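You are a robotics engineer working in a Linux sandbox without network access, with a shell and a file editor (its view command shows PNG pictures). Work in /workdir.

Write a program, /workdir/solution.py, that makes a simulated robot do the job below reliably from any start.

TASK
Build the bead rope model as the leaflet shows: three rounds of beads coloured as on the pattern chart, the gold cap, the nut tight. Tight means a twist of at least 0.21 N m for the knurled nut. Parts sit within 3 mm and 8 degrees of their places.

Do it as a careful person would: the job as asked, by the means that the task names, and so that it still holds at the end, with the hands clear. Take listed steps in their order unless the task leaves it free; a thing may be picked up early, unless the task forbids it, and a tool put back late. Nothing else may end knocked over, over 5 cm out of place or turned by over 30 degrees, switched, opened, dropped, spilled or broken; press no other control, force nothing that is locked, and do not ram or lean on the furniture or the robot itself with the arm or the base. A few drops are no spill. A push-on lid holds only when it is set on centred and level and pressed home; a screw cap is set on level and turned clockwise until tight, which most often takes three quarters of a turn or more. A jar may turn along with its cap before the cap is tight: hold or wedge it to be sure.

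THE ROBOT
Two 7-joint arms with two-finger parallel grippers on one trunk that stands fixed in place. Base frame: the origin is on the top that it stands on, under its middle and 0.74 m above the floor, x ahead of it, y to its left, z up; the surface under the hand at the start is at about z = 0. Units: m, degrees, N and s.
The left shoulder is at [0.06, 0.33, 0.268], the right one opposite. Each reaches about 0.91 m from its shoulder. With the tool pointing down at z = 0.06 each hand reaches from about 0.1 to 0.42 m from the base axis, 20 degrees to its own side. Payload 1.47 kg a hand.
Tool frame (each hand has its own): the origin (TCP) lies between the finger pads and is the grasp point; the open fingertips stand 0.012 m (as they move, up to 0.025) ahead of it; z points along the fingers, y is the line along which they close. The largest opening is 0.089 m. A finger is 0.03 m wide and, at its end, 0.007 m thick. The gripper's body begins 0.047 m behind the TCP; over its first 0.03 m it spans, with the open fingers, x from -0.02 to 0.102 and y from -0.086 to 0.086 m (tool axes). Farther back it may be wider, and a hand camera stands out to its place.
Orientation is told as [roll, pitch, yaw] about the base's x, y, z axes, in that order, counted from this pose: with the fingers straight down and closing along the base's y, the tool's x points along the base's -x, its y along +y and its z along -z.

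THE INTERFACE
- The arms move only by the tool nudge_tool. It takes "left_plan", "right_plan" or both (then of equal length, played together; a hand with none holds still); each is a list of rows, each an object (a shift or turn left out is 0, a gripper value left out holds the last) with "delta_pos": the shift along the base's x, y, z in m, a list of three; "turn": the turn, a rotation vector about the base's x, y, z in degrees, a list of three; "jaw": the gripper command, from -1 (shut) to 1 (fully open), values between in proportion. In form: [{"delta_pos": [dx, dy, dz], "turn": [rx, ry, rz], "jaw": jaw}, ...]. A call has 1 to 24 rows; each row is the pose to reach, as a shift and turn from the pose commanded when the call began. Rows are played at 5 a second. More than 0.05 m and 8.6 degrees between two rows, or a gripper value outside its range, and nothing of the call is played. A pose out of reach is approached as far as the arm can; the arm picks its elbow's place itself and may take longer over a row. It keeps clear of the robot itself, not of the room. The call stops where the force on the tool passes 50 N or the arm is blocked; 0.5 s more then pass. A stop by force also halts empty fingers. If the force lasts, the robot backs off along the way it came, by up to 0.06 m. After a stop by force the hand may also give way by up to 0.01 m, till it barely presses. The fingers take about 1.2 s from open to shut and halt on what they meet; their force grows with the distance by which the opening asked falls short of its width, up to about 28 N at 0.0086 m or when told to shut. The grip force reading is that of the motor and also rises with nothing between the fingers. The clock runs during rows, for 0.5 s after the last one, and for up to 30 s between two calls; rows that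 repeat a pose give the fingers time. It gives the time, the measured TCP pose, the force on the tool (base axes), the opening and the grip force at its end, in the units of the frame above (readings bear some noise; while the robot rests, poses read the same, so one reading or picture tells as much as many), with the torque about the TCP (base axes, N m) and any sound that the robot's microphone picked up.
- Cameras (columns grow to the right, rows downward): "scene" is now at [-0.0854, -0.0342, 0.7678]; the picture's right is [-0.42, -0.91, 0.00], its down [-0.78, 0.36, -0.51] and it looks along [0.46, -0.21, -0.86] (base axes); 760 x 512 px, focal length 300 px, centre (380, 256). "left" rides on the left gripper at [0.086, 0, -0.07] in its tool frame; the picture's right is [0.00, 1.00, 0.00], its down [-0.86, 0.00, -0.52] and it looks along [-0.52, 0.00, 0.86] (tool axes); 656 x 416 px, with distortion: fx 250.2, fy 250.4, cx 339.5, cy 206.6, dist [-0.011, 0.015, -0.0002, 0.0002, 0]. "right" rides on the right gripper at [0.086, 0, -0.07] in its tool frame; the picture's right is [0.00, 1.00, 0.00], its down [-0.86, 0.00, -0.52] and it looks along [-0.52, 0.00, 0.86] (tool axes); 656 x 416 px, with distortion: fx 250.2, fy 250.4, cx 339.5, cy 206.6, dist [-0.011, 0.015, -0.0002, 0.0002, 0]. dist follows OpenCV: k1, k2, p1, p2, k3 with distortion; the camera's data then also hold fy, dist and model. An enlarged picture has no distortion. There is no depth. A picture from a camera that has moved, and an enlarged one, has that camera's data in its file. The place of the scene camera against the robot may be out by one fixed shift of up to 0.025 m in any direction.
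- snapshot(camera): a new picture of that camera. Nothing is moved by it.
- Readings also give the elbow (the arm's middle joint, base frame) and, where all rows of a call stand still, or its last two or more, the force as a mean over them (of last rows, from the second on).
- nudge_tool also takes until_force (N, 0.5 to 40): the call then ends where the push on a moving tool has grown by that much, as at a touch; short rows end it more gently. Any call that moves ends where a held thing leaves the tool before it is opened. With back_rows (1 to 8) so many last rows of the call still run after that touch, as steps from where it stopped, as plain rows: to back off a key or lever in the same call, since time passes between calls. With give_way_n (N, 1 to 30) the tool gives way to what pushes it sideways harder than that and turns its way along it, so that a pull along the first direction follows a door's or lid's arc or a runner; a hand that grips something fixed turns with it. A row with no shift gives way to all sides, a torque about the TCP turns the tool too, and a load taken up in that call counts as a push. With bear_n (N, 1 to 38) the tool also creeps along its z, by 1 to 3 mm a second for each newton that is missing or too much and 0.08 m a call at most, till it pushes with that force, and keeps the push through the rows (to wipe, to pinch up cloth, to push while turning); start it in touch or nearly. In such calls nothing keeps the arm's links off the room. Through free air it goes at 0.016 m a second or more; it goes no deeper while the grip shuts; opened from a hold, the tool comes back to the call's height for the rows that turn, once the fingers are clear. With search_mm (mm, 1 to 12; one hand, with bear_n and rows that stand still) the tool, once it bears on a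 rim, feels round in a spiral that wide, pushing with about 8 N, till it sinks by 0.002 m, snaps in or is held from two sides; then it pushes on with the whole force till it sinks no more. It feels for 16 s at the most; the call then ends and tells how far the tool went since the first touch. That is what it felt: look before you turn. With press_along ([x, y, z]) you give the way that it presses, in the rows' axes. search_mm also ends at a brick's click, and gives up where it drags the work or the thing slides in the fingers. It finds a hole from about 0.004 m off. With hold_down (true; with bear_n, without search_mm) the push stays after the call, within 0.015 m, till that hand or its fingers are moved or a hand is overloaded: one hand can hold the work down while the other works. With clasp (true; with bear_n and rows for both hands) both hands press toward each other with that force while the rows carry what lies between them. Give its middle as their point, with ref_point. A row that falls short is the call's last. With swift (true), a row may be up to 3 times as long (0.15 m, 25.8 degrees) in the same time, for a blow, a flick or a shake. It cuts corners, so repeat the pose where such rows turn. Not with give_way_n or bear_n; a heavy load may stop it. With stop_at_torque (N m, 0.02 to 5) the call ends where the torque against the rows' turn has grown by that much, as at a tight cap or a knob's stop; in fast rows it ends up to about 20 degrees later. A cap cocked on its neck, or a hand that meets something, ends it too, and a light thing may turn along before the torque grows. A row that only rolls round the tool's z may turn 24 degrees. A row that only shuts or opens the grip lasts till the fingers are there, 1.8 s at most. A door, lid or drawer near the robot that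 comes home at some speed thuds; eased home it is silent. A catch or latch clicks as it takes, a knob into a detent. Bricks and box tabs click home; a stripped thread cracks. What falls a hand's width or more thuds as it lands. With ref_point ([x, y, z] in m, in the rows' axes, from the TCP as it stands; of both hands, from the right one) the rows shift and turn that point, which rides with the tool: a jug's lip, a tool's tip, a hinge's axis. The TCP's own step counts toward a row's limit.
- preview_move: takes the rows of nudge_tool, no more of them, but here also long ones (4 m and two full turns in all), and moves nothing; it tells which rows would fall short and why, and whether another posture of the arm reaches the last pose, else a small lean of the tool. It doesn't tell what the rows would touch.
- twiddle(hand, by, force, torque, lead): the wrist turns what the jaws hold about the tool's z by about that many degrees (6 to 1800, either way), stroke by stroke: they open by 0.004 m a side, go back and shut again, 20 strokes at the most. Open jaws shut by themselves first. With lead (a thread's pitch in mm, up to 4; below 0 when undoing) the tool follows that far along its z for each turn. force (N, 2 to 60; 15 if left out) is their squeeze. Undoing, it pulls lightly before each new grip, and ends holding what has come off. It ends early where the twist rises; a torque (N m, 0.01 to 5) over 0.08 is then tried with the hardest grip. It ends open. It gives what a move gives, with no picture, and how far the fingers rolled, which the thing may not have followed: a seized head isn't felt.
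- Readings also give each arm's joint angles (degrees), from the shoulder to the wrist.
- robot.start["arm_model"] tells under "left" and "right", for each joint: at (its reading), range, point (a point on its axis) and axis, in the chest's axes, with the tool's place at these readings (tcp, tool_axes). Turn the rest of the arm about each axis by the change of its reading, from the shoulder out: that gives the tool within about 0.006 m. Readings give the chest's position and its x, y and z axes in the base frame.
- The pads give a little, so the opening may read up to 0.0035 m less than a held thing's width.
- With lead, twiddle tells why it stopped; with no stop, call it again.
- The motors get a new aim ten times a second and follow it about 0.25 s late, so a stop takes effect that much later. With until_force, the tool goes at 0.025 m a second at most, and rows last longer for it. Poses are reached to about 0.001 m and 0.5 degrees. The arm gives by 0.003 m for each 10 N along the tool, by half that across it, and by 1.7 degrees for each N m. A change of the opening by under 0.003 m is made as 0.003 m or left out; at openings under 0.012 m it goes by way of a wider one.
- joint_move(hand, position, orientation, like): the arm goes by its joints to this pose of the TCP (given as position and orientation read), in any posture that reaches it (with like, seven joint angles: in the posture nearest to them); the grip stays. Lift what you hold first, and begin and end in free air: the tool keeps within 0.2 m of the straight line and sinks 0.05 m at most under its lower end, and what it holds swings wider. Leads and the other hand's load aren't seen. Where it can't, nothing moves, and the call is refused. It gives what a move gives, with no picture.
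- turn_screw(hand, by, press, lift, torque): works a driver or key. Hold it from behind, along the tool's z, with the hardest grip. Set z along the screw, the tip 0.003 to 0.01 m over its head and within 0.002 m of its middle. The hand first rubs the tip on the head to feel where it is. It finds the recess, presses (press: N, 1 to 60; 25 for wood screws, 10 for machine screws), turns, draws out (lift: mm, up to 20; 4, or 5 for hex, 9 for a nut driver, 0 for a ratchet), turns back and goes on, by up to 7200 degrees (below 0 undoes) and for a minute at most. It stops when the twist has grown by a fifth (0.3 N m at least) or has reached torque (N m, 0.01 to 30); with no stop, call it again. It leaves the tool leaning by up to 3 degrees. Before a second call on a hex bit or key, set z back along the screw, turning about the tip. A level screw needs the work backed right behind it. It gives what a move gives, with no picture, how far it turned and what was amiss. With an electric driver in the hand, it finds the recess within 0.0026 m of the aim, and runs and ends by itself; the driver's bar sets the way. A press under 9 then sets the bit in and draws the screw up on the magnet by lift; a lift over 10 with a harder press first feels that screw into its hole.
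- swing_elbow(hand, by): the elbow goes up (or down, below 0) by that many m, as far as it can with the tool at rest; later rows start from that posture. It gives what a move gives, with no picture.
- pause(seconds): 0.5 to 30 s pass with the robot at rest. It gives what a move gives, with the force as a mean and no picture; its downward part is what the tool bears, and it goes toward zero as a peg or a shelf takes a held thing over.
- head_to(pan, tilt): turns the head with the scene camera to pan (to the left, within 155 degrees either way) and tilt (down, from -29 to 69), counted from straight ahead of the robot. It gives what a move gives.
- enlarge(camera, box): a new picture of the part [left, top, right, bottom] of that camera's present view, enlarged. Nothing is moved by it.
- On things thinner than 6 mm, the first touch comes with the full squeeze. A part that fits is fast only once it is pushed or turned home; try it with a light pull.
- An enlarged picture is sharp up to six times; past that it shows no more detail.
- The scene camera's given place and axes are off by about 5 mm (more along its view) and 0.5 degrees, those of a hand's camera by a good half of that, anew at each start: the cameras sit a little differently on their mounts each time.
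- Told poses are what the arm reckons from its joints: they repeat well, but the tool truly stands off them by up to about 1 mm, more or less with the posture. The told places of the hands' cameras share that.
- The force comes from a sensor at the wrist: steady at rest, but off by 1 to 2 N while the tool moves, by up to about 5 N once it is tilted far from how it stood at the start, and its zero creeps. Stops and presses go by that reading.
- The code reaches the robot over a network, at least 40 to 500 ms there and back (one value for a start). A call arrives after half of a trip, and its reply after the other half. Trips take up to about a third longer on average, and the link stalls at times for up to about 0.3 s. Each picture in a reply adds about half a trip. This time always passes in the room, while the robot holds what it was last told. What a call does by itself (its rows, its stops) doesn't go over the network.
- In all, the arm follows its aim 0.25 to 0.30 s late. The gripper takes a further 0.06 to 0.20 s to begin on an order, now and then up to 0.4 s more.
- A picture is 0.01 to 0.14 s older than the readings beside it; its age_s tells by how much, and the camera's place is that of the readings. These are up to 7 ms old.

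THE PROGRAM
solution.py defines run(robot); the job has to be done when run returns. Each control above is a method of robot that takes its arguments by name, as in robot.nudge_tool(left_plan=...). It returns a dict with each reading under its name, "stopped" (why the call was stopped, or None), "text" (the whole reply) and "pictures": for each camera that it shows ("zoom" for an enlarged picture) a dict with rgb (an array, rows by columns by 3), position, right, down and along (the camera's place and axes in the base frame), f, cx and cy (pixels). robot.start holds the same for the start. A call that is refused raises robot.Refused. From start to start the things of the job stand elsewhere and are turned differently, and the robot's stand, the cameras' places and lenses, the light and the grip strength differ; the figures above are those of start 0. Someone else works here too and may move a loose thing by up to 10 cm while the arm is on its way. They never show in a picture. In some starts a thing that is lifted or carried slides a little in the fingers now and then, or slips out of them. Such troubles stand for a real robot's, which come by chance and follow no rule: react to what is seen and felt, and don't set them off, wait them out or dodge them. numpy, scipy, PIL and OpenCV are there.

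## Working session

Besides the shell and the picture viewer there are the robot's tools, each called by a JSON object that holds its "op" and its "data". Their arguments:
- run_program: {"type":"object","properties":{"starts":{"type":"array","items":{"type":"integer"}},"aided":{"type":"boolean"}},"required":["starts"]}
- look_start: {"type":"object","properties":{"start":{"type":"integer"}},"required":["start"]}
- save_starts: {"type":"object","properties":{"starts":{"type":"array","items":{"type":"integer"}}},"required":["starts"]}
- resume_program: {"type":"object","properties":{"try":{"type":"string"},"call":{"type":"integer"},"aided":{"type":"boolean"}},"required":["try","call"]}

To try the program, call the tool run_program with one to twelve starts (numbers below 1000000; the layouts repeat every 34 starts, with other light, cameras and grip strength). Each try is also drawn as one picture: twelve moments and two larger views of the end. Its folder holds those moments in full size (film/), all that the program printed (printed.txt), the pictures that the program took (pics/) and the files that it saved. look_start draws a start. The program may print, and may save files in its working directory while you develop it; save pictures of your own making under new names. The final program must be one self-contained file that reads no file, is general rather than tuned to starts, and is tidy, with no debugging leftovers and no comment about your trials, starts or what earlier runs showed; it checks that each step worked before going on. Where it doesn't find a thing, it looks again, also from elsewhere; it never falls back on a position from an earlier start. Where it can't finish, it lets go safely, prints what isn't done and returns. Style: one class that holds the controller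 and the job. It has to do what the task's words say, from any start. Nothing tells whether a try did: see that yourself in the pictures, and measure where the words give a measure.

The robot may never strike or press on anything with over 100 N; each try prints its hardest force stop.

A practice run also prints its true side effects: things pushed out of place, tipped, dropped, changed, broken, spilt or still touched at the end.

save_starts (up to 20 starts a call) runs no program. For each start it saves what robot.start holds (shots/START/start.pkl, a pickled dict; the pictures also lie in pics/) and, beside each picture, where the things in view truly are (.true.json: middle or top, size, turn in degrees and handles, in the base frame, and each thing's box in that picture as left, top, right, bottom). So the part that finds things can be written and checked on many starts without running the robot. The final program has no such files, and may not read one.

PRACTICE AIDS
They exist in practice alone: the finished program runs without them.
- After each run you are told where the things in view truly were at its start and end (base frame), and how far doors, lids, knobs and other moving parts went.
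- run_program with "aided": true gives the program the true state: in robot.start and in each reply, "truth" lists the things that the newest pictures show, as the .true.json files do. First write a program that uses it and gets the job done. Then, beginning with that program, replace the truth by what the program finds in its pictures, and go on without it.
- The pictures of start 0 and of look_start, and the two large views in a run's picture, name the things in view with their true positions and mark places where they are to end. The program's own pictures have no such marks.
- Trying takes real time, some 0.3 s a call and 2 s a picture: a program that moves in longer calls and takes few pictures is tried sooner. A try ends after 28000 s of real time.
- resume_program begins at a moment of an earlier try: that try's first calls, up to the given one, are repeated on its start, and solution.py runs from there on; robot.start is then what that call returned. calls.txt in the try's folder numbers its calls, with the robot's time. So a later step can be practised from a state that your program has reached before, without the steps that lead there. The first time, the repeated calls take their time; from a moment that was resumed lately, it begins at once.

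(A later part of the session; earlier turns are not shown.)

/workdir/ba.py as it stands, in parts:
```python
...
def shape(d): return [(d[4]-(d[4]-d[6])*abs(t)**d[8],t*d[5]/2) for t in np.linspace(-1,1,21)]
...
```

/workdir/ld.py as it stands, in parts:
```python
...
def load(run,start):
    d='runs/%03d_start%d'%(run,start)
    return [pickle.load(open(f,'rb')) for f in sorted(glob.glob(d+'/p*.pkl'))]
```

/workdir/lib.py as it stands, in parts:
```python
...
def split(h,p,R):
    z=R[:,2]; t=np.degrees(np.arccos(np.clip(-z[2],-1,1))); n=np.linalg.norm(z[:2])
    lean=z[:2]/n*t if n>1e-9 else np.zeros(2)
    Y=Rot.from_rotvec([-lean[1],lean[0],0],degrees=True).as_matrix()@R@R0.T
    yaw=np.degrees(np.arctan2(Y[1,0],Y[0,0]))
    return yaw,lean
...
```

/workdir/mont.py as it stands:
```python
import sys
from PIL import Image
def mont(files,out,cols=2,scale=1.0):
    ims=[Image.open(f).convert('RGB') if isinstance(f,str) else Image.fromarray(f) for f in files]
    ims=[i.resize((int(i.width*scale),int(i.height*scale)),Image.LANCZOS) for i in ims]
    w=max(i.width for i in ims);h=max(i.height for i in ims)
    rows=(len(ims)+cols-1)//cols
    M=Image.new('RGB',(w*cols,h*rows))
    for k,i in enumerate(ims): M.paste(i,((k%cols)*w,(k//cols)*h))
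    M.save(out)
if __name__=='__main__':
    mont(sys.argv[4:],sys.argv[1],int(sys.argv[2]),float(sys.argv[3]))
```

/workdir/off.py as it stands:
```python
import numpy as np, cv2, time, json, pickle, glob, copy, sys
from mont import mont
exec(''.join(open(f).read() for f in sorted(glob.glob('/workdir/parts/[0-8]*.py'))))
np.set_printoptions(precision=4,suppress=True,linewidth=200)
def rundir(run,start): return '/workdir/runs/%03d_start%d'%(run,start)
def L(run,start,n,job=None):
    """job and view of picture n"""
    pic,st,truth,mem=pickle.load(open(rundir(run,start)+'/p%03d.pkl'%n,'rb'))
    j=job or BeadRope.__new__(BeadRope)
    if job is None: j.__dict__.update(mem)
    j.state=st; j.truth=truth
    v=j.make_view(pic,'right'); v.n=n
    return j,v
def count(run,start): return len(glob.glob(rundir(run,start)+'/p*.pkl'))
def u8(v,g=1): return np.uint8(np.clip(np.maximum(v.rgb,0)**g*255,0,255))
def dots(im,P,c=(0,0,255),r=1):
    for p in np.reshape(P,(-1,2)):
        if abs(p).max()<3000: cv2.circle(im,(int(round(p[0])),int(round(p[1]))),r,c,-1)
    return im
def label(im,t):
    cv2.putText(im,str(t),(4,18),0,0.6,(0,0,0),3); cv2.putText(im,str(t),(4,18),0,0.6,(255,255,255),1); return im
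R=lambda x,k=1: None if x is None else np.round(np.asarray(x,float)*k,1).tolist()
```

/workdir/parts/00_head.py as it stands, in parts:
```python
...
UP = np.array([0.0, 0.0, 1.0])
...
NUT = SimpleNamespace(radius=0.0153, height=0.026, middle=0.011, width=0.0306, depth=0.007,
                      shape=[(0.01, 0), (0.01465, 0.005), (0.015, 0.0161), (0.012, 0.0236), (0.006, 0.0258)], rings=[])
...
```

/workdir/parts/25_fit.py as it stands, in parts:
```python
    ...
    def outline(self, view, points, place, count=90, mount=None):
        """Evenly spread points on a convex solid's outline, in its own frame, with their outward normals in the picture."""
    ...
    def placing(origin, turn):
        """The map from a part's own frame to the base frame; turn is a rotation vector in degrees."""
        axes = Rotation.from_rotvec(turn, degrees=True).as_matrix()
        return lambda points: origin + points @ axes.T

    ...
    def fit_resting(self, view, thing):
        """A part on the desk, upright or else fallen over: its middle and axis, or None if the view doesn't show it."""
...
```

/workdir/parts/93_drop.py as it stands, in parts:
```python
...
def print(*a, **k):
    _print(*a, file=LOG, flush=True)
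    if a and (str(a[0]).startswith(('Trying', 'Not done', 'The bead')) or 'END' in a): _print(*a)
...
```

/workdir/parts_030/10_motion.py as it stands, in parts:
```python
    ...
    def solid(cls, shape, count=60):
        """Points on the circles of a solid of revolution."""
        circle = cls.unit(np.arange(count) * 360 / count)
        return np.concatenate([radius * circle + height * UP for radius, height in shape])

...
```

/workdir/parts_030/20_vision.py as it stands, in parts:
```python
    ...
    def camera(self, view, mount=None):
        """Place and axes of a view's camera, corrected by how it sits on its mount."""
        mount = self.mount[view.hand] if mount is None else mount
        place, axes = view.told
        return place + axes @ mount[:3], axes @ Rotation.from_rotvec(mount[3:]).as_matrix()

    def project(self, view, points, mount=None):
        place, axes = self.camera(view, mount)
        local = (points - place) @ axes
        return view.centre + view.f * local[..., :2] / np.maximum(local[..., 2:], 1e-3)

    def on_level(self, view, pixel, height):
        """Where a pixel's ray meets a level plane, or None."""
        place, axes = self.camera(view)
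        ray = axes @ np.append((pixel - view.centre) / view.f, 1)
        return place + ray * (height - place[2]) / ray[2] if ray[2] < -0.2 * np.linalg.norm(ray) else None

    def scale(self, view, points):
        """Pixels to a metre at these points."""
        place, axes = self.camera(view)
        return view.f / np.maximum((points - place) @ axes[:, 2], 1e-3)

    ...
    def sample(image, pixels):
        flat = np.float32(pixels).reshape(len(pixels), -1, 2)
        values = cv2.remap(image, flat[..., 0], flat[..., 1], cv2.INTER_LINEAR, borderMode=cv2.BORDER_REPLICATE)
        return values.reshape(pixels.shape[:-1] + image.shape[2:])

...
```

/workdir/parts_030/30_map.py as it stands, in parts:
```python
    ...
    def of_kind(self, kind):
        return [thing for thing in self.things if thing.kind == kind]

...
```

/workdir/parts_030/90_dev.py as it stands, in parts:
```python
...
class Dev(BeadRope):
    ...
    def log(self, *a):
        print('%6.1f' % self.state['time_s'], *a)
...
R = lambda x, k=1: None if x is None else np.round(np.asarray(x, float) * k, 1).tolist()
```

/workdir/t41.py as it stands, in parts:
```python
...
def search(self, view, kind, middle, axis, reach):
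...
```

```bash
cd /workdir; for s in 37 41 52 53; do echo == $s; n=$(grep -n "plan_grip ('nut'" runs/030_start$s/log.txt | head -1 | cut -d: -f1); tail -n +$n runs/030_start$s/log.txt | grep -v "fit_stand\| take (0.04" | cut -c1-140 | head -42; done
```

```text
== 37
1003.0 c864 p172 plan_grip ('nut', [606.1, -320.3], [180.0, 0.0], [0.2, 0.19], 0.0)
1009.7 c872 p175 fit_resting (0.36, [-4.7, -1.5], [0.0, 0.0, 1.0])
1015.8 c876 p175 take (0.03, [0.3, 0.0, 18.2])
1021.4 REPLY nudge_tool None None | right_position: [0.484, -0.2216, 0.19] / right_wrist_force: [0.7, -0.1, -0.1] / right_mean force: [0.76,
Trying again: TEST DROP nut nut
1026.5 c885 p176 recover (1, [390.5, -193.4, -70.9])
1026.5 c885 p176 plan_grip ('nut', [531.5, -264.5], [180.0, 0.0], [0.2, 0.19], 0.0)
1032.8 c893 p179 fit_resting (0.33, [-5.7, -2.7], [0.0, 0.0, 1.0])
1038.8 c897 p179 take (0.03, [-0.1, -0.0, 17.4])
1046.4 c903 p180 fit_held [0.84, [-0.7, -0.1, 17.6], [2.0, 0.6]]
1054.0 c911 p181 fit_held [0.78, [-1.4, -0.2, 18.1], [-0.4, -0.1]]
1056.5 REPLY nudge_tool stopped in row 4 (right hand): the force on the tool changed by as much as was asked; the  None | right_position: [0
1056.5 c913 p181 lower (None, [124.0, 134.5], [0.5, 0.5, 0.3])
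1060.9 c919 p182 fit_held [0.88, [-1.3, 0.0, 18.1], [3.3, 0.9]]
1065.9 c924 p183 fit_held [0.9, [0.1, -0.1, 16.5], [-7.5, 0.6]]
1071.0 REPLY nudge_tool stopped in row 4 (right hand): the force on the tool changed by as much as was asked; the  None | right_position: [0
1071.0 c928 p183 lower (None, [124.0, 136.3], [0.4, 0.4, 0.5])
1075.4 c934 p184 fit_held [0.9, [-1.3, 0.0, 18.1], [5.1, 0.9]]
1083.5 c942 p185 fit_held [0.78, [-1.4, -0.1, 18.0], [-0.8, 0.6]]
1089.0 REPLY nudge_tool stopped in row 4 (right hand): the force on the tool changed by as much as was asked; the  None | right_position: [0
1089.0 c947 p185 lower (None, [124.0, 134.5], [0.2, -0.1, 0.8])
1093.5 c953 p186 fit_held [0.88, [-0.7, -0.1, 17.6], [1.0, 0.9]]
1098.6 c958 p187 fit_held [0.87, [0.3, -0.1, 16.4], [-6.0, 1.2]]
1101.6 REPLY nudge_tool stopped in row 4 (right hand): the force on the tool changed by as much as was asked; the  None | right_position: [0
1101.6 c960 p187 lower (None, [124.0, 136.6], [0.2, 0.0, 0.6])
1106.0 c966 p188 fit_held [0.91, [-1.3, 0.1, 18.1], [5.5, 2.5]]
1112.1 c972 p189 fit_held [0.9, [0.3, -0.1, 16.4], [-7.1, 2.5]]
1118.2 REPLY nudge_tool stopped in row 3 (right hand): the force on the tool changed by as much as was asked; the  None | right_position: [0
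1118.2 c977 p189 lower (None, [124.0, 136.5], [0.2, 0.4, 0.5])
1122.8 c983 p190 fit_held [0.84, [-1.4, -0.1, 18.1], [1.2, 2.7]]
1131.0 c991 p191 fit_held [0.88, [-0.5, -0.2, 17.2], [-3.2, 1.6]]
1136.9 REPLY nudge_tool stopped in row 3 (right hand): the force on the tool changed by as much as was asked; the  None | right_position: [0
1136.9 c996 p191 lower (None, [124.0, 135.5], [0.4, 0.0, 0.3])
1141.3 c1002 p192 fit_held [0.84, [1.1, -0.3, 15.9], [-12.7, 1.0]]
1146.7 c1007 p193 fit_held [0.83, [1.0, -0.1, 15.9], [-10.3, 1.1]]
1152.1 REPLY nudge_tool stopped in row 4 (right hand): the force on the tool changed by as much as was asked; the  None | right_position: [0
1152.1 c1012 p193 lower (None, [124.0, 137.0], [0.3, 0.0, 0.7])
1156.7 c1018 p194 fit_held [0.77, [1.9, -0.1, 15.1], [-11.7, 1.3]]
1161.3 c1023 p195 fit_held [0.8, [0.7, -0.1, 16.1], [-9.3, 1.5]]
1166.7 REPLY nudge_tool stopped in row 4 (right hand): the force on the tool changed by as much as was asked; the  None | right_position: [0
1166.7 c1028 p195 lower (None, [124.0, 136.9], [0.4, -0.1, 0.4])
1171.1 c1034 p196 fit_held [0.79, [1.8, -0.1, 15.2], [-11.1, 1.6]]
== 41
1034.3 c741 p146 plan_grip ('nut', [713.4, -607.6], [330.1, -10.0], [0.2, 0.19], 0.0)
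1047.4 c750 p149 fit_resting (0.38, [0.1, -5.6], [0.0, 0.0, 1.0])
1054.8 c754 p149 take (0.0299, [5.8, -0.0, 19.6])
1064.9 REPLY nudge_tool stopped in row 11 (right hand): the held thing left the tool; the commanded pose is now th None | right_position: [0
Trying again: a part slipped out of the fingers
1067.8 c760 p150 recover (1, [458.7, -252.4, -46.4])
1067.8 c760 p150 plan_grip ('nut', [347.1, -497.3], [180.0, 0.0], [0.2, 0.19], 0.0)
1077.5 c769 p153 fit_resting (0.35, [-4.8, 0.1], [0.6, -0.5, 0.7])
1077.5 c769 p153 plan_grip ('nut', [345.4, -497.5], [170.7, -15.0], [0.19, 0.19], 0.0)
1084.9 c777 p156 fit_resting (0.37, [-6.0, 2.7], [0.0, 0.0, 1.0])
1084.9 c777 p156 plan_grip ('nut', [344.1, -495.8], [150.0, 0.0], [0.19, 0.19], 0.0)
1092.6 c785 p159 fit_resting (0.35, [-2.8, 0.1], [0.4, -0.6, 0.7])
1092.6 c785 p159 plan_grip ('nut', [346.2, -496.7], [180.0, -2.0], [0.19, 0.19], 0.0)
1100.3 c793 p162 fit_resting (0.35, [-5.3, 0.3], [0.0, 0.0, 1.0])
1100.3 c793 p162 plan_grip ('nut', [344.6, -497.2], [210.0, 0.0], [0.19, 0.19], 0.0)
1107.9 c801 p165 fit_resting (0.32, [-3.3, -3.6], [-0.5, 0.9, 0.0])
1107.9 c801 p165 plan_grip ('nut', [346.5, -498.9], [329.5, -15.0], [0.19, 0.19], 0.0)
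1119.3 c810 p168 fit_resting (0.37, [0.2, -7.0], [0.0, 0.0, 1.0])
1119.3 c810 p168 plan_grip ('nut', [349.6, -501.5], [120.0, 0.0], [0.19, 0.19], 0.0)
1135.0 c821 p171 fit_resting (0.34, [-1.8, -1.2], [0.0, 0.0, 1.0])
1142.2 c825 p171 take (0.0316, [0.3, -0.0, 17.2])
1152.3 c831 p172 fit_held [0.85, [1.4, 0.7, 12.0], [27.7, 0.2]]
1152.3 c831 p172 plan_rest ([489.0, -483.8, 20.8], [240.7, 29.0], 29.0, [4.8, 0.0, -8.7])
1163.3 REPLY nudge_tool stopped in row 10 (right hand): the force on the tool changed by as much as was asked; the None | right_position: [0
1166.2 c839 p172 put_down (1, [458.8, -252.6, -46.4])
1166.2 c839 p172 plan_grip ('nut', [495.1, -479.5], [180.0, 0.0], [0.19, 0.19], 0.0)
1174.0 c847 p175 fit_resting (0.36, [-5.2, -0.2], [0.7, -0.3, 0.7])
1174.0 c847 p175 plan_grip ('nut', [491.1, -479.7], [179.2, -15.0], [0.19, 0.19], 0.0)
1181.3 c855 p178 fit_resting (0.33, [-5.6, 1.2], [0.6, -0.4, 0.7])
1188.5 c859 p178 take (0.0307, [-7.0, -0.0, 19.4])
1188.5 c859 p178 plan_rest ([493.9, -475.6, 31.2], [119.5, 31.8], 31.8, [5.2, 1.3, -8.4])
1198.0 REPLY nudge_tool stopped in row 11 (right hand): the force on the tool changed by as much as was asked; the None | right_position: [0
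1201.0 c866 p178 put_down (1, [458.8, -252.6, -46.4])
1201.0 c866 p178 plan_grip ('nut', [495.2, -480.0], [180.0, 0.0], [0.19, 0.19], 0.0)
1208.7 c874 p181 fit_resting (0.33, [-3.1, 0.6], [-0.8, -0.6, 0.0])
1208.7 c874 p181 plan_grip ('nut', [498.9, -475.6], [59.6, -15.0], [0.19, 0.19], 0.0)
1218.7 c882 p184 fit_resting (0.37, [1.3, 1.2], [0.0, 0.0, 1.0])
1218.7 c882 p184 plan_grip ('nut', [502.4, -474.6], [150.0, 0.0], [0.19, 0.19], 0.0)
1228.0 c890 p187 fit_resting (0.36, [-4.7, 1.4], [-0.8, -0.6, 0.0])
1228.0 c890 p187 plan_grip ('nut', [499.6, -475.2], [180.0, -2.0], [0.19, 0.19], 0.0)
1235.6 c898 p190 fit_resting (0.34, [-8.3, -0.7], [0.0, 0.0, 1.0])
1235.6 c898 p190 plan_grip ('nut', [496.3, -476.4], [210.0, 0.0], [0.19, 0.19], 0.0)
== 52
1071.5 c814 p162 plan_grip ('nut', [406.5, -423.4], [180.0, 0.0], [0.2, 0.19], 0.0)
1080.4 c823 p165 fit_resting (0.37, [-3.5, -1.3], [0.0, 0.0, 1.0])
1087.1 c827 p165 take (0.0296, [-0.2, 0.0, 18.0])
1096.9 REPLY nudge_tool None None | right_position: [0.4517, -0.1221, 0.1902] / right_wrist_force: [-0.5, -0.1, 0.0] / right_mean force: [-0
Trying again: TEST DROP nut nut
1102.2 c838 p166 recover (1, [415.3, -228.4, -17.8])
1102.2 c838 p166 plan_grip ('nut', [489.9, -77.9], [20.3, 10.0], [0.2, 0.19], 0.0)
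1109.3 c846 p169 fit_resting (0.34, [-3.5, -0.2], [0.9, 0.5, 0.0])
1109.3 c846 p169 plan_grip ('nut', [485.5, -79.8], [20.2, 2.0], [0.19, 0.19], 0.0)
1115.7 c854 p172 fit_resting (0.35, [-1.6, -0.6], [-0.5, -0.6, 0.7])
1115.7 c854 p172 plan_grip ('nut', [487.1, -78.8], [190.4, 20.0], [0.19, 0.19], 0.0)
1126.5 c862 p175 fit_resting (0.36, [0.4, -0.7], [0.0, 0.0, 1.0])
1126.5 c862 p175 plan_grip ('nut', [485.7, -80.8], [20.4, 0.0], [0.19, 0.19], 0.0)
1137.2 c870 p178 fit_resting (0.35, [-0.8, 0.2], [0.0, 0.0, 1.0])
1143.9 c874 p178 take (0.032, [-11.5, -0.0, 19.7])
1154.8 c880 p179 fit_held [0.8, [-10.4, -0.5, 16.4], [22.8, 1.0]]
1154.8 c880 p179 plan_rest ([482.0, -430.6, 30.2], [150.3, 23.4], 23.4, [4.0, 0.2, -9.2])
1166.4 REPLY nudge_tool stopped in row 11 (right hand): the force on the tool changed by as much as was asked; the None | right_position: [0
1169.0 c887 p179 put_down (1, [415.2, -228.4, -17.8])
1169.0 c887 p179 plan_grip ('nut', [479.9, -428.3], [180.0, 0.0], [0.19, 0.19], 0.0)
1174.1 c893 p181 plan_grip ('nut', [470.1, -427.5], [180.0, 0.0], [0.19, 0.19], 0.0)
1180.1 c901 p184 fit_resting (0.36, [-2.5, -2.1], [0.7, 0.1, 0.7])
1180.1 c901 p184 plan_grip ('nut', [467.6, -429.4], [203.1, -15.0], [0.19, 0.19], 0.0)
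1187.0 c909 p187 fit_resting (0.35, [-3.2, -2.0], [-0.6, 0.4, 0.7])
1187.0 c909 p187 plan_grip ('nut', [469.5, -429.4], [180.0, -2.0], [0.19, 0.19], 0.0)
1193.8 c917 p190 fit_resting (0.36, [-2.6, -1.6], [0.7, -0.1, 0.7])
1193.8 c917 p190 plan_grip ('nut', [467.9, -429.4], [180.0, 2.0], [0.19, 0.19], 0.0)
1200.1 c925 p193 fit_resting (0.36, [-2.4, -1.9], [0.7, 0.0, 0.7])
1207.0 c929 p193 take (0.0312, [-5.0, -0.0, 20.0])
1207.0 c929 p193 plan_rest ([496.5, -473.8, 28.1], [118.7, 48.2], 48.2, [7.3, -1.8, -6.6])
1216.3 REPLY nudge_tool stopped in row 11 (right hand): the force on the tool changed by as much as was asked; the None | right_position: [0
1218.9 c936 p193 put_down (1, [415.2, -228.4, -17.8])
1218.9 c936 p193 plan_grip ('nut', [498.7, -484.9], [180.0, 0.0], [0.19, 0.19], 0.0)
1226.3 c944 p196 fit_resting (0.3, [-2.1, -1.4], [0.8, 0.0, -0.6])
1226.3 c944 p196 plan_grip ('nut', [498.3, -484.3], [198.9, -15.0], [0.19, 0.19], 0.0)
1233.2 c952 p199 fit_resting (0.36, [-2.3, -0.3], [-0.7, 0.1, 0.7])
1233.2 c952 p199 plan_grip ('nut', [499.3, -484.3], [180.0, -2.0], [0.19, 0.19], 0.0)
1239.9 c960 p202 fit_resting (0.29, [-3.4, -1.9], [0.8, 0.0, -0.6])
1239.9 c960 p202 plan_grip ('nut', [498.3, -484.1], [180.0, 2.0], [0.19, 0.19], 0.0)
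1246.2 c968 p205 fit_resting (0.29, [-3.1, -2.8], [0.8, -0.1, -0.6])
1252.9 c972 p205 take (0.0316, [-4.6, 0.0, 16.8])
1252.9 c972 p205 plan_rest ([506.1, -398.4, 27.8], [180.0, 0.0], 132.2, [7.3, -1.3, 6.7])
== 53
 942.0 c785 p152 plan_grip ('nut', [604.1, -501.0], [230.0, 0.0], [0.2, 0.19], 0.0)
 950.1 c793 p155 fit_resting (0.37, [-4.3, -3.0], [0.0, 0.0, 1.0])
 956.4 c797 p155 take (0.0292, [-0.1, -0.0, 17.4])
 966.2 REPLY nudge_tool None None | right_position: [0.318, -0.086, 0.1902] / right_wrist_force: [-0.6, 0.5, 0.6] / right_mean force: [-0.69
Trying again: TEST DROP nut nut
 971.6 c808 p156 recover (1, [403.4, -61.9, -49.7])
 971.6 c808 p156 plan_grip ('nut', [362.6, -168.2], [70.0, 0.0], [0.2, 0.19], 0.0)
 977.5 c816 p159 fit_resting (0.36, [-1.3, 2.7], [0.0, 0.0, 1.0])
 983.5 c820 p159 take (0.0308, [0.7, -0.0, 17.3])
 995.7 c828 p160 fit_held [0.85, [1.4, 0.4, 15.5], [1.2, -1.6]]
1000.9 c833 p161 fit_held [0.76, [0.8, 0.3, 16.1], [2.9, -2.3]]
1003.4 REPLY nudge_tool stopped in row 3 (right hand): the force on the tool changed by as much as was asked; the  None | right_position: [0
1003.4 c835 p161 lower (None, [124.0, 135.7], [-1.0, 0.1, 1.0])
1007.9 c841 p162 fit_held [0.88, [0.6, 0.3, 16.3], [3.9, -3.0]]
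1012.9 c846 p163 fit_held [0.88, [1.3, 0.5, 15.8], [-0.6, -3.9]]
1015.9 REPLY nudge_tool stopped in row 3 (right hand): the force on the tool changed by as much as was asked; the  None | right_position: [0
1015.9 c848 p163 lower (None, [124.0, 135.9], [-1.1, 0.3, 1.2])
1020.5 c854 p164 fit_held [0.88, [1.7, 0.6, 15.3], [-1.1, -4.7]]
1028.8 c862 p165 fit_held [0.85, [1.1, 0.4, 15.9], [1.6, -5.0]]
1034.3 REPLY nudge_tool stopped in row 4 (right hand): the force on the tool changed by as much as was asked; the  None | right_position: [0
1034.3 c867 p165 lower (None, [124.0, 135.7], [-0.8, -0.2, 1.0])
1039.0 c873 p166 fit_held [0.91, [1.3, 0.5, 15.6], [0.4, -5.1]]
1044.3 c878 p167 fit_held [0.82, [1.1, 0.4, 15.8], [1.5, -4.8]]
1049.9 REPLY nudge_tool stopped in row 4 (right hand): the force on the tool changed by as much as was asked; the  None | right_position: [0
1049.9 c883 p167 lower (None, [124.0, 135.6], [-0.9, 0.0, 0.8])
1054.5 c889 p168 fit_held [0.82, [0.8, 0.3, 16.0], [3.8, -4.9]]
1060.0 c895 p169 fit_held [0.79, [1.2, 0.4, 15.7], [4.4, -4.7]]
1062.6 REPLY nudge_tool stopped in row 4 (right hand): the force on the tool changed by as much as was asked; the  None | right_position: [0
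1062.6 c897 p169 lower (None, [124.0, 135.7], [-0.6, 0.3, 0.5])
1067.2 c903 p170 fit_held [0.87, [1.3, 0.4, 15.6], [2.2, -4.9]]
1075.3 c911 p171 fit_held [0.87, [5.8, -0.1, 10.2], [29.7, -5.1]]
1075.3 c911 p171 plan_rest ([530.2, -329.6, 16.7], [241.1, 31.3], 31.3, [5.2, -0.9, -8.5])
1080.6 c914 p171 right_posture ('LEFT', [13.5, -2.1, -20.2, 128.8, 24.0, 48.3, -83.5])
1085.0 REPLY nudge_tool stopped in row 9 (right hand): the force on the tool changed by as much as was asked; the  None | right_position: [0
1087.4 c919 p171 put_down (1, [403.4, -62.2, -49.7])
1087.4 c919 p171 plan_grip ('nut', [534.6, -321.1], [180.0, 0.0], [0.19, 0.19], 0.0)
1089.8 c921 p171 right_posture ('LEFT', [12.2, -2.4, -18.9, 129.2, 24.3, 47.7, -83.7])
1094.8 c928 p174 fit_resting (0.35, [-3.5, -0.8], [-0.5, -0.6, -0.6])
1094.8 c928 p174 plan_grip ('nut', [534.4, -320.8], [50.0, -15.0], [0.19, 0.19], 0.0)
1103.4 c936 p177 fit_resting (0.35, [0.5, 1.1], [0.3, 0.7, 0.7])
1103.4 c936 p177 plan_grip ('nut', [534.6, -321.4], [180.0, -2.0], [0.19, 0.19], 0.0)
1111.8 c944 p180 fit_resting (0.35, [-4.7, -0.6], [0.5, -0.6, 0.7])
```

```bash
cd /workdir; cat > t43.py <<'EOF'
from off import *
import re
def nutkeys(pattern, what='fit_resting'):
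    keys=[]
    for f in sorted(glob.glob(pattern+'/log.txt')):
        kind=None
        for l in open(f).read().split('\n'):
            m=re.search(r"plan_grip \('(\w+)'",l)
            if m: kind=m.group(1)
            m=re.search(r" p(\d+) "+what,l)
            if m and kind=='nut': keys.append((int(f[5:8]),int(re.search(r'start(\d+)',f).group(1)),int(m.group(1))))
    return keys
def crop(j,v,mid,size=200,rad=0.021,im=None):
    if im is None:
        g=np.log(v.hsv[...,2]+0.03); c=j.project(v,mid); r=0.013*j.scale(v,mid)
        yy,xx=np.mgrid[:g.shape[0],:g.shape[1]]; inside=g[np.hypot(xx-c[0],yy-c[1])<r]
        lo=np.percentile(inside,1)-0.1; im=cv2.cvtColor(np.uint8(np.clip((g-lo)/1.1,0,1)*255),cv2.COLOR_GRAY2RGB)
    c=j.project(v,mid); r=rad*j.scale(v,mid); h=size/2; M=np.array([[h/r,0,h-c[0]*h/r],[0,h/r,h-c[1]*h/r]])
    return cv2.warpAffine(im,M,(size,size),flags=cv2.INTER_CUBIC)
if __name__=='__main__':
  ims=[]
  for s,n in ((37,2),(41,14),(52,14),(53,10)):
    for k in nutkeys('runs/030_start%d'%s)[:n]:
        j,v=L(*k); th=j.of_kind('nut')[0]; r=j.fit_resting(v,th); mid=th.place if r is None else r.middle
        ims.append(label(crop(j,v,mid),'%d %d %d'%(k[1],k[2],-1 if r is None else round(np.degrees(np.arccos(r.axis[2]))))))
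  mont(ims,'v/a.png',8,1)
EOF
rm -f v/a.png; python3 t43.py
```

```text
(no output)
```

View /workdir/v/a.png

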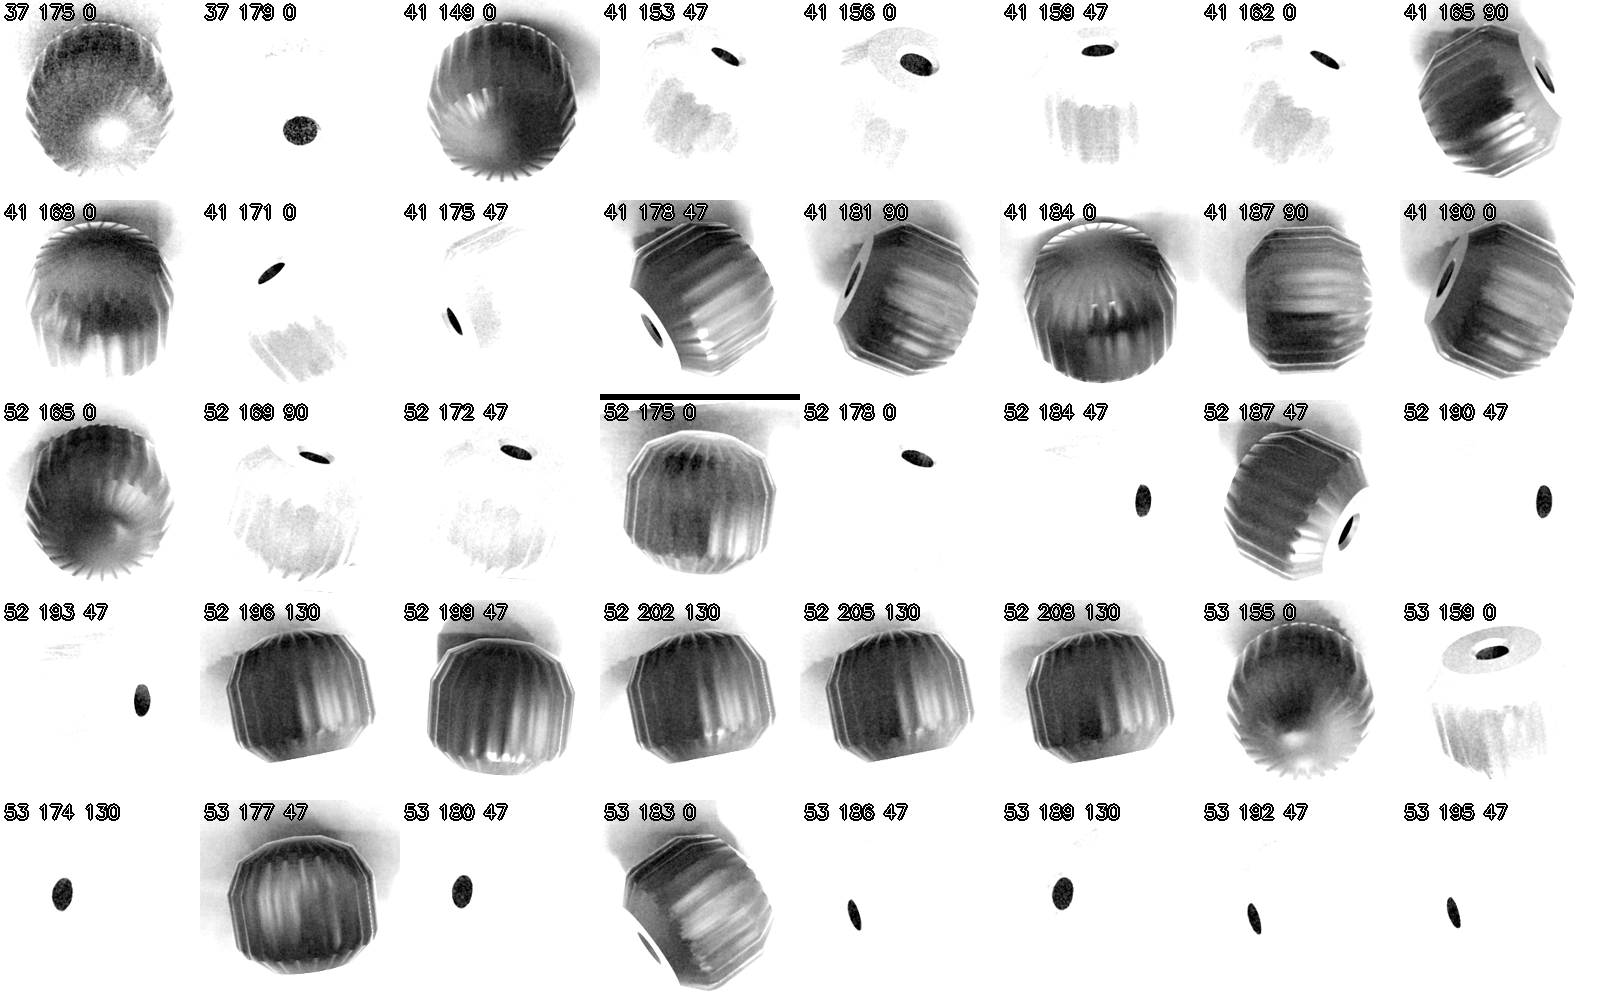

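```bash
cd /workdir; cat > t44.py <<'EOF'
from t43 import *
for k in nutkeys('runs/030_start*')+nutkeys('runs/024_start13')[::4]:
    pic,st,truth,mem=pickle.load(open(rundir(*k[:2])+'/p%03d.pkl'%k[2],'rb'))
    t=[t for t in truth or [] if 'nut' in t['name']]
    print(k,[(R(x['centre'],1e3),x['yaw'],x['tilt']) for x in t])
print(t)
EOF
python3 t44.py | awk 'NR%2==1' | cut -c1-900
```

```text
(30, 37, 175) []
(30, 37, 213) []
(30, 37, 219) []
(30, 37, 226) []
(30, 41, 149) []
(30, 41, 156) []
(30, 41, 162) []
(30, 41, 168) []
(30, 41, 175) []
(30, 41, 181) []
(30, 41, 187) []
(30, 41, 193) []
(30, 41, 199) []
(30, 41, 205) []
(30, 41, 211) []
(30, 41, 217) []
(30, 44, 171) []
(30, 45, 166) []
(30, 47, 147) []
(30, 48, 167) []
(30, 49, 162) []
(30, 50, 146) []
(30, 52, 165) []
(30, 52, 172) []
(30, 52, 178) []
(30, 52, 187) []
(30, 52, 193) []
(30, 52, 199) []
(30, 52, 205) []
(30, 52, 211) []
(30, 52, 217) []
(30, 52, 223) []
(30, 52, 229) []
(30, 53, 159) []
(30, 53, 177) []
(30, 53, 183) []
(30, 53, 189) []
(30, 53, 195) []
(30, 53, 201) []
(30, 53, 207) []
(30, 53, 213) []
(30, 53, 219) []
(24, 13, 209) []
(24, 13, 240) []
(24, 13, 264) []
[]
```

```bash
cd /workdir; python3 - <<'EOF'
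import pickle
for f in ('runs/030_start41/p153.pkl','runs/030_start41/p152.pkl','runs/030_start41/p151.pkl','runs/030_start37/p179.pkl'):
    pic,st,truth,mem=pickle.load(open(f,'rb'))
    print(f,None if truth is None else [(t['name'],t['tilt']) for t in truth])
print(truth[0])
EOF
```

```text
runs/030_start41/p153.pkl [('pin stand', 0), ('pink model bead', 0), ('yellow model bead', 0), ('teal model bead', 0), ('pink model bead', 180), ('yellow model bead', 0), ('teal model bead', 0), ('teal model bead', 0), ('pink model bead', 0), ('yellow model bead', 0), ('teal model bead', 0), ('pink model bead', 0), ('yellow model bead', 0), ('yellow model bead', 180), ('teal model bead', 0), ('pink model bead', 0)]
runs/030_start41/p152.pkl [('pin stand', 0), ('pink model bead', 0), ('yellow model bead', 0), ('teal model bead', 0), ('pink model bead', 180), ('yellow model bead', 0), ('teal model bead', 0), ('teal model bead', 0), ('pink model bead', 0), ('yellow model bead', 0), ('teal model bead', 0), ('pink model bead', 0), ('yellow model bead', 0), ('yellow model bead', 180), ('teal model bead', 0), ('pink model bead', 0)]
runs/030_start41/p151.pkl [('pin stand', 0), ('pink model bead', 0), ('yellow model bead', 0), ('teal model bead', 0), ('pink model bead', 180), ('yellow model bead', 0), ('teal model bead', 0), ('teal model bead', 0), ('pink model bead', 0), ('yellow model bead', 0), ('teal model bead', 0), ('pink model bead', 0), ('yellow model bead', 0), ('yellow model bead', 180), ('teal model bead', 0), ('pink model bead', 0)]
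runs/030_start37/p179.pkl [('pin stand', 0), ('pink model bead', 0), ('yellow model bead', 0), ('teal model bead', 0), ('pink model bead', 0), ('yellow model bead', 0), ('teal model bead', 0), ('teal model bead', 0), ('pink model bead', 180), ('yellow model bead', 0), ('pink model bead', 0), ('yellow model bead', 0), ('yellow model bead', 0), ('teal model bead', 0), ('pink model bead', 0), ('yellow model bead', 0)]
{'name': 'pin stand', 'centre': [0.391, -0.193, 0.068], 'size': [0.136, 0.136, 0.135], 'yaw': -130.0, 'tilt': 0, 'foot_top_z': [0.0, 0.135]}
```

```bash
cd /workdir; cat > t45.py <<'EOF'
from t43 import *
DIRS=[(t,h) for t in range(0,181,8) for h in np.arange(0,360,360/max(1,round(45*np.sin(np.radians(t)))))]+[(180,0)]
def terms(j,view,thing):
    self=j
    def match(tilt, heading, guess, reach):
        turn = Rotation.from_euler("yz", [tilt, heading], degrees=True)
        body = turn.apply(self.solid(NUT.shape, 48) - NUT.middle * UP)
        middle = self.on_level(view, self.project(view, guess), -body[:, 2].min())
        points, normals = self.outline(view, body, self.placing(middle, np.zeros(3)), 60)
        middles = middle + np.array(list(product(*[np.arange(-reach, reach, 0.0003)] * 2, [0])))
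        pixels = self.project(view, middles[:, None] + points)
        inner, outer = (self.sample(shade, pixels + step * blur * normals) for step in (-1.5, 1.5))
        scores = np.sqrt(np.minimum(np.abs(outer - inner), 0.15)).mean(1)
        return SimpleNamespace(middle=middles[scores.argmax()], axis=turn.apply(UP), score=scores.max(),turn=turn)
    blur = 0.0002 * self.scale(view, thing.place)
    shade = cv2.GaussianBlur(np.log(view.hsv[..., 2] + 0.05), (0, 0), blur)
    up=max((match(t, h, thing.place, 0.011) for t,h in ((0,0),(90,0),(90,90),(90,180),(90,270))),key=lambda f:f.score)
    eye=self.camera(view)[0]
    band=shade-cv2.GaussianBlur(shade,(0,0),5*blur)
    gx,gy=cv2.Sobel(band,cv2.CV_32F,1,0),cv2.Sobel(band,cv2.CV_32F,0,1)
    T=cv2.GaussianBlur(np.dstack([gx*gx-gy*gy,2*gx*gy,gx*gx+gy*gy]),(0,0),4*blur); T=T[...,:2]/(T[...,2:]+1e-9)
    dark=cv2.erode(cv2.GaussianBlur(shade,(0,0),2*blur),cv2.getStructuringElement(cv2.MORPH_ELLIPSE,(int(10*blur)|1,)*2))
    base=np.percentile(self.sample(shade,self.project(view,up.middle+self.solid([(r,0) for r in (0.003,0.006,0.009,0.011)],24))),25)
    out=[]
    zs=np.arange(0.003,0.023,0.001); rs=np.interp(zs,*np.array(NUT.shape).T[::-1]); 
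    P=self.solid(list(zip(rs,zs)),48)-NUT.middle*UP; Q=self.solid(list(zip(np.interp(zs+0.0005,*np.array(NUT.shape).T[::-1]),zs+0.0005)),48)-NUT.middle*UP
    N=np.cross(np.cross(UP,P),Q-P); N/=np.linalg.norm(N,axis=1,keepdims=True)
    for t,h in DIRS:
        f=match(t,h,up.middle,0.0036)
        e=(eye-f.middle)/np.linalg.norm(eye-f.middle)
        hole=0
        if -f.axis@e>0.2: hole=float(base-self.sample(dark,self.project(view,(f.middle-(NUT.middle-0.001)*f.axis)[None]))[0])
        c=f.turn.apply(N)@e; m=c>0.3
        p=self.project(view,f.middle+f.turn.apply(P[m])); d=self.project(view,f.middle+f.turn.apply(Q[m]))-p
        a=2*np.arctan2(d[:,1],d[:,0]); s=self.sample(T,p)
        kn=float(np.mean(-(s[:,0]*np.cos(a)+s[:,1]*np.sin(a))))
        out.append([f.score,hole,kn,*f.middle,*f.axis])
    return np.array(out)
if __name__=='__main__':
    from multiprocessing import Pool
    keys=nutkeys('runs/030_start*')+nutkeys('runs/02[0-9]_start*')
    def f(k):
        j,v=L(*k); return terms(j,v,j.of_kind('nut')[0])
    t=time.time()
    with Pool(2) as p: res=p.map(f,keys)
    pickle.dump((keys,res),open('t45.pkl','wb')); print(len(keys),len(DIRS),time.time()-t)
EOF
OMP_NUM_THREADS=1 python3 t45.py
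cat > t46.py <<'EOF'
from t43 import *
keys,res=pickle.load(open('t45.pkl','rb'))
def ang(a): return '%3d/%4d'%(round(np.degrees(np.arccos(np.clip(a[2],-1,1)))),round(np.degrees(np.arctan2(a[1],a[0]))))
for k,r in zip(keys,res):
    if k[0]!=30 or k[1] not in (37,41,52,53): continue
    o,h,kn=r[:,0],np.clip(r[:,1]-0.15,0,0.3),r[:,2]
    print(k[1:],R(r[o.argmax(),3:5],1e3),'o',ang(r[o.argmax(),6:]),'%.3f'%o.max(),'k',ang(r[kn.argmax(),6:]),'%.2f'%kn.max(),'h %.2f'%r[:,1].max(),'| oh',ang(r[(o+0.2*h).argmax(),6:]),'| all',ang(r[(o+0.2*h+0.2*kn).argmax(),6:]))
EOF
python3 t46.py
```

```text
149 643 123.67322373390198
(37, 175) [608.6, -320.8] o   8/   0 0.369 k 176/   0 0.35 h 0.27 | oh   8/   0 | all   0/   0
(37, 179) [530.5, -264.3] o 160/-168 0.356 k 176/-120 0.31 h 0.96 | oh 160/-168 | all 180/   0
(37, 213) [526.1, -377.5] o 160/  72 0.374 k 160/  72 0.41 h 1.03 | oh 160/  72 | all 160/  72
(37, 216) [528.5, -377.0] o 136/-163 0.379 k 160/  48 0.43 h 0.87 | oh 160/  48 | all 160/  48
(37, 219) [523.8, -380.4] o 120/ -46 0.364 k 136/ -58 0.42 h 0.15 | oh 120/ -46 | all 120/ -46
(37, 222) [523.7, -380.2] o 120/ -46 0.366 k 120/ -46 0.42 h 0.15 | oh 120/ -46 | all 120/ -46
(37, 226) [517.0, -322.1] o 144/ 166 0.357 k 176/   0 0.33 h 0.99 | oh 176/   0 | all 176/   0
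(37, 229) [517.6, -322.6] o 168/ 160 0.375 k 180/   0 0.33 h 1.04 | oh 168/ 160 | all 180/   0
(41, 149) [713.6, -607.1] o   8/ 120 0.376 k 180/   0 0.48 h 0.12 | oh   8/ 120 | all   0/   0
(41, 153) [345.6, -497.7] o  40/   0 0.372 k  96/ 120 0.54 h 0.68 | oh  88/ 120 | all  88/ 120
(41, 156) [346.6, -497.6] o 112/ 129 0.385 k  88/ 120 0.49 h 0.79 | oh  96/ 128 | all  88/ 120
(41, 159) [346.4, -497.1] o  24/-100 0.368 k  96/ 120 0.61 h 0.72 | oh  88/ 120 | all  88/ 120
(41, 162) [345.2, -497.2] o  16/ -60 0.368 k 104/ 123 0.56 h 0.71 | oh  88/ 120 | all  88/ 120
(41, 165) [346.7, -498.6] o  80/ 123 0.351 k  88/ 120 0.62 h 0.09 | oh  80/ 123 | all  88/ 120
(41, 168) [348.0, -498.7] o 160/ -48 0.378 k 112/ 120 0.53 h 0.14 | oh 160/ -48 | all 104/ 123
(41, 171) [347.0, -496.8] o  32/ -90 0.350 k 104/ 115 0.63 h 0.87 | oh  88/ 128 | all  88/ 120
(41, 175) [491.5, -479.8] o  24/ -60 0.373 k 128/-103 0.56 h 0.84 | oh 120/-102 | all 120/-102
(41, 178) [492.5, -478.7] o 120/ -92 0.372 k 120/-102 0.66 h 0.20 | oh 120/ -92 | all 120/ -92
(41, 181) [498.9, -475.8] o  88/-136 0.358 k  88/-136 0.62 h 0.16 | oh  88/-136 | all  88/-136
(41, 184) [500.9, -475.2] o  88/-136 0.378 k 112/-137 0.57 h 0.23 | oh 160/   0 | all  88/-136
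(41, 187) [499.3, -475.3] o  88/-136 0.386 k  96/-136 0.65 h 0.19 | oh  88/-136 | all  88/-136
(41, 190) [499.1, -476.2] o  72/-126 0.362 k  88/-136 0.65 h 0.15 | oh  72/-126 | all  88/-136
(41, 193) [498.9, -476.2] o  88/-136 0.378 k  88/-136 0.66 h 0.91 | oh  88/-136 | all  88/-136
(41, 196) [499.1, -476.0] o  88/-136 0.361 k  88/-136 0.65 h 0.14 | oh  88/-136 | all  88/-136
(41, 199) [499.6, -475.2] o  96/-136 0.367 k 104/-139 0.60 h 0.22 | oh  96/-136 | all  96/-136
(41, 202) [499.1, -475.4] o  88/-136 0.386 k  88/-136 0.65 h 0.25 | oh  88/-136 | all  88/-136
(41, 205) [507.6, -393.1] o  88/ -96 0.372 k  96/ -96 0.66 h 0.15 | oh  88/ -96 | all  88/ -96
(41, 208) [508.7, -391.6] o 104/ -98 0.374 k 120/-102 0.59 h 0.28 | oh  72/  84 | all  72/  84
(41, 211) [508.0, -392.5] o  88/-104 0.375 k  96/-104 0.57 h 0.17 | oh  88/-104 | all  88/-104
(41, 214) [507.4, -393.4] o  88/ -96 0.377 k  96/ -96 0.61 h 0.11 | oh  88/ -96 | all  88/ -96
(41, 217) [497.1, -392.0] o  88/ -96 0.372 k  96/-104 0.67 h 0.17 | oh  88/ -96 | all  88/ -96
(41, 220) [497.9, -390.1] o 104/ -98 0.376 k 120/-102 0.60 h 0.26 | oh  72/  92 | all  72/  92
(52, 165) [406.1, -425.2] o 160/ 168 0.376 k  24/ 160 0.43 h 0.13 | oh 160/ 168 | all   0/   0
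(52, 169) [486.7, -78.6] o  32/ -90 0.366 k  88/  32 0.50 h 0.72 | oh  88/  32 | all  88/  32
(52, 172) [486.8, -78.7] o  48/-131 0.367 k  88/  32 0.54 h 0.81 | oh  88/  32 | all  88/  32
(52, 175) [486.1, -80.8] o   8/  60 0.365 k 104/  33 0.58 h 0.25 | oh   8/  60 | all  88/  40
(52, 178) [486.1, -80.3] o 152/  34 0.371 k  96/  32 0.52 h 0.94 | oh  96/  32 | all  96/  32
(52, 184) [469.4, -429.3] o 144/ 125 0.378 k 120/  92 0.56 h 0.91 | oh 112/  94 | all 120/  92
(52, 187) [468.7, -430.3] o 120/  92 0.372 k 120/  92 0.53 h 0.43 | oh 120/  92 | all 120/  92
(52, 190) [469.3, -429.4] o 144/ 125 0.378 k 128/  93 0.54 h 0.95 | oh 120/  83 | all 120/  92
(52, 193) [469.1, -429.3] o 144/ 152 0.375 k 128/  93 0.53 h 0.91 | oh 112/  86 | all 128/  93
(52, 196) [497.3, -484.0] o 120/  -9 0.344 k 128/ -10 0.61 h 0.11 | oh 120/  -9 | all 120/  -9
(52, 199) [497.6, -483.9] o 128/ -10 0.381 k 128/ -10 0.68 h 0.15 | oh 128/ -10 | all 128/ -10
(52, 202) [497.0, -483.9] o 120/  -9 0.340 k 120/  -9 0.62 h 0.10 | oh 120/  -9 | all 120/  -9
(52, 205) [496.8, -484.9] o 120/  -9 0.337 k 128/ -10 0.63 h 0.09 | oh 120/  -9 | all 120/  -9
(52, 208) [500.0, -398.0] o 120/   0 0.336 k 128/   0 0.59 h 0.14 | oh 120/   0 | all 120/   0
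(52, 211) [500.2, -397.9] o 128/   0 0.371 k 136/   0 0.66 h 0.16 | oh 128/   0 | all 128/   0
(52, 214) [501.5, -397.0] o  48/-153 0.374 k 128/-175 0.28 h 0.61 | oh 144/  14 | all  96/ 176
(52, 217) [496.5, -482.1] o 168/ 160 0.362 k 176/-120 0.48 h 0.98 | oh 168/ 160 | all 176/-120
(52, 220) [497.7, -482.1] o 112/ 129 0.383 k 176/ 120 0.55 h 1.07 | oh 176/   0 | all 176/ 120
(52, 223) [497.0, -482.3] o 160/ 144 0.368 k 180/   0 0.45 h 0.95 | oh 160/ 144 | all 176/-120
(52, 226) [497.3, -481.5] o 168/ 120 0.382 k 176/ 120 0.49 h 0.98 | oh 168/ 120 | all 176/ 120
(52, 229) [495.6, -482.5] o 168/   0 0.363 k 176/-120 0.44 h 1.04 | oh 168/   0 | all 180/   0
(53, 155) [605.2, -500.0] o 168/-160 0.377 k 176/   0 0.43 h 0.12 | oh 168/-160 | all 180/   0
(53, 159) [362.3, -166.5] o  48/ -76 0.375 k  96/ 104 0.56 h 0.85 | oh  88/ 112 | all  88/ 112
(53, 174) [534.4, -321.3] o 136/-139 0.384 k 120/-120 0.49 h 1.04 | oh 128/-134 | all 128/-134
(53, 177) [534.8, -319.6] o 128/-113 0.368 k 128/-123 0.69 h 0.24 | oh 128/-113 | all 128/-113
(53, 180) [534.4, -320.3] o 128/-134 0.384 k 128/-134 0.51 h 1.10 | oh 128/-134 | all 128/-134
(53, 183) [534.6, -319.8] o 120/-120 0.379 k 120/-120 0.61 h 0.31 | oh 120/-120 | all 120/-120
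(53, 186) [534.1, -321.7] o 152/ 171 0.377 k 128/-123 0.64 h 1.02 | oh 120/-120 | all 120/-120
(53, 189) [534.4, -321.2] o 136/-139 0.383 k 120/-120 0.47 h 0.92 | oh 136/-128 | all 120/-120
(53, 192) [533.9, -321.6] o 152/-171 0.381 k 128/-123 0.63 h 0.94 | oh 120/-120 | all 120/-120
(53, 195) [533.7, -321.4] o 152/-171 0.376 k 128/-123 0.63 h 1.05 | oh 120/-120 | all 120/-120
(53, 198) [534.6, -319.6] o 120/-120 0.372 k 120/-120 0.62 h 0.35 | oh 120/-120 | all 120/-120
(53, 201) [534.4, -319.6] o 120/-120 0.375 k 120/-120 0.62 h 0.27 | oh 120/-120 | all 120/-120
(53, 204) [534.6, -319.7] o 120/-120 0.361 k 120/-120 0.64 h 0.27 | oh 120/-120 | all 120/-120
(53, 207) [533.9, -321.6] o 168/ -80 0.373 k 120/-120 0.43 h 1.02 | oh 120/-120 | all 120/-120
(53, 210) [534.5, -320.6] o 120/-120 0.375 k 120/-120 0.43 h 1.06 | oh 120/-120 | all 120/-120
(53, 213) [529.9, -319.0] o  32/ -15 0.351 k 176/-120 0.42 h 1.10 | oh 168/-160 | all 180/   0
(53, 216) [529.4, -319.9] o  40/  12 0.357 k 180/   0 0.37 h 1.14 | oh 168/ 160 | all 176/ 120
(53, 219) [531.9, -322.6] o 120/  55 0.376 k 120/  55 0.50 h 0.14 | oh 120/  55 | all 120/  55
(53, 222) [532.6, -322.1] o 120/  55 0.365 k 120/  55 0.48 h 0.20 | oh 120/  55 | all 120/  55
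```

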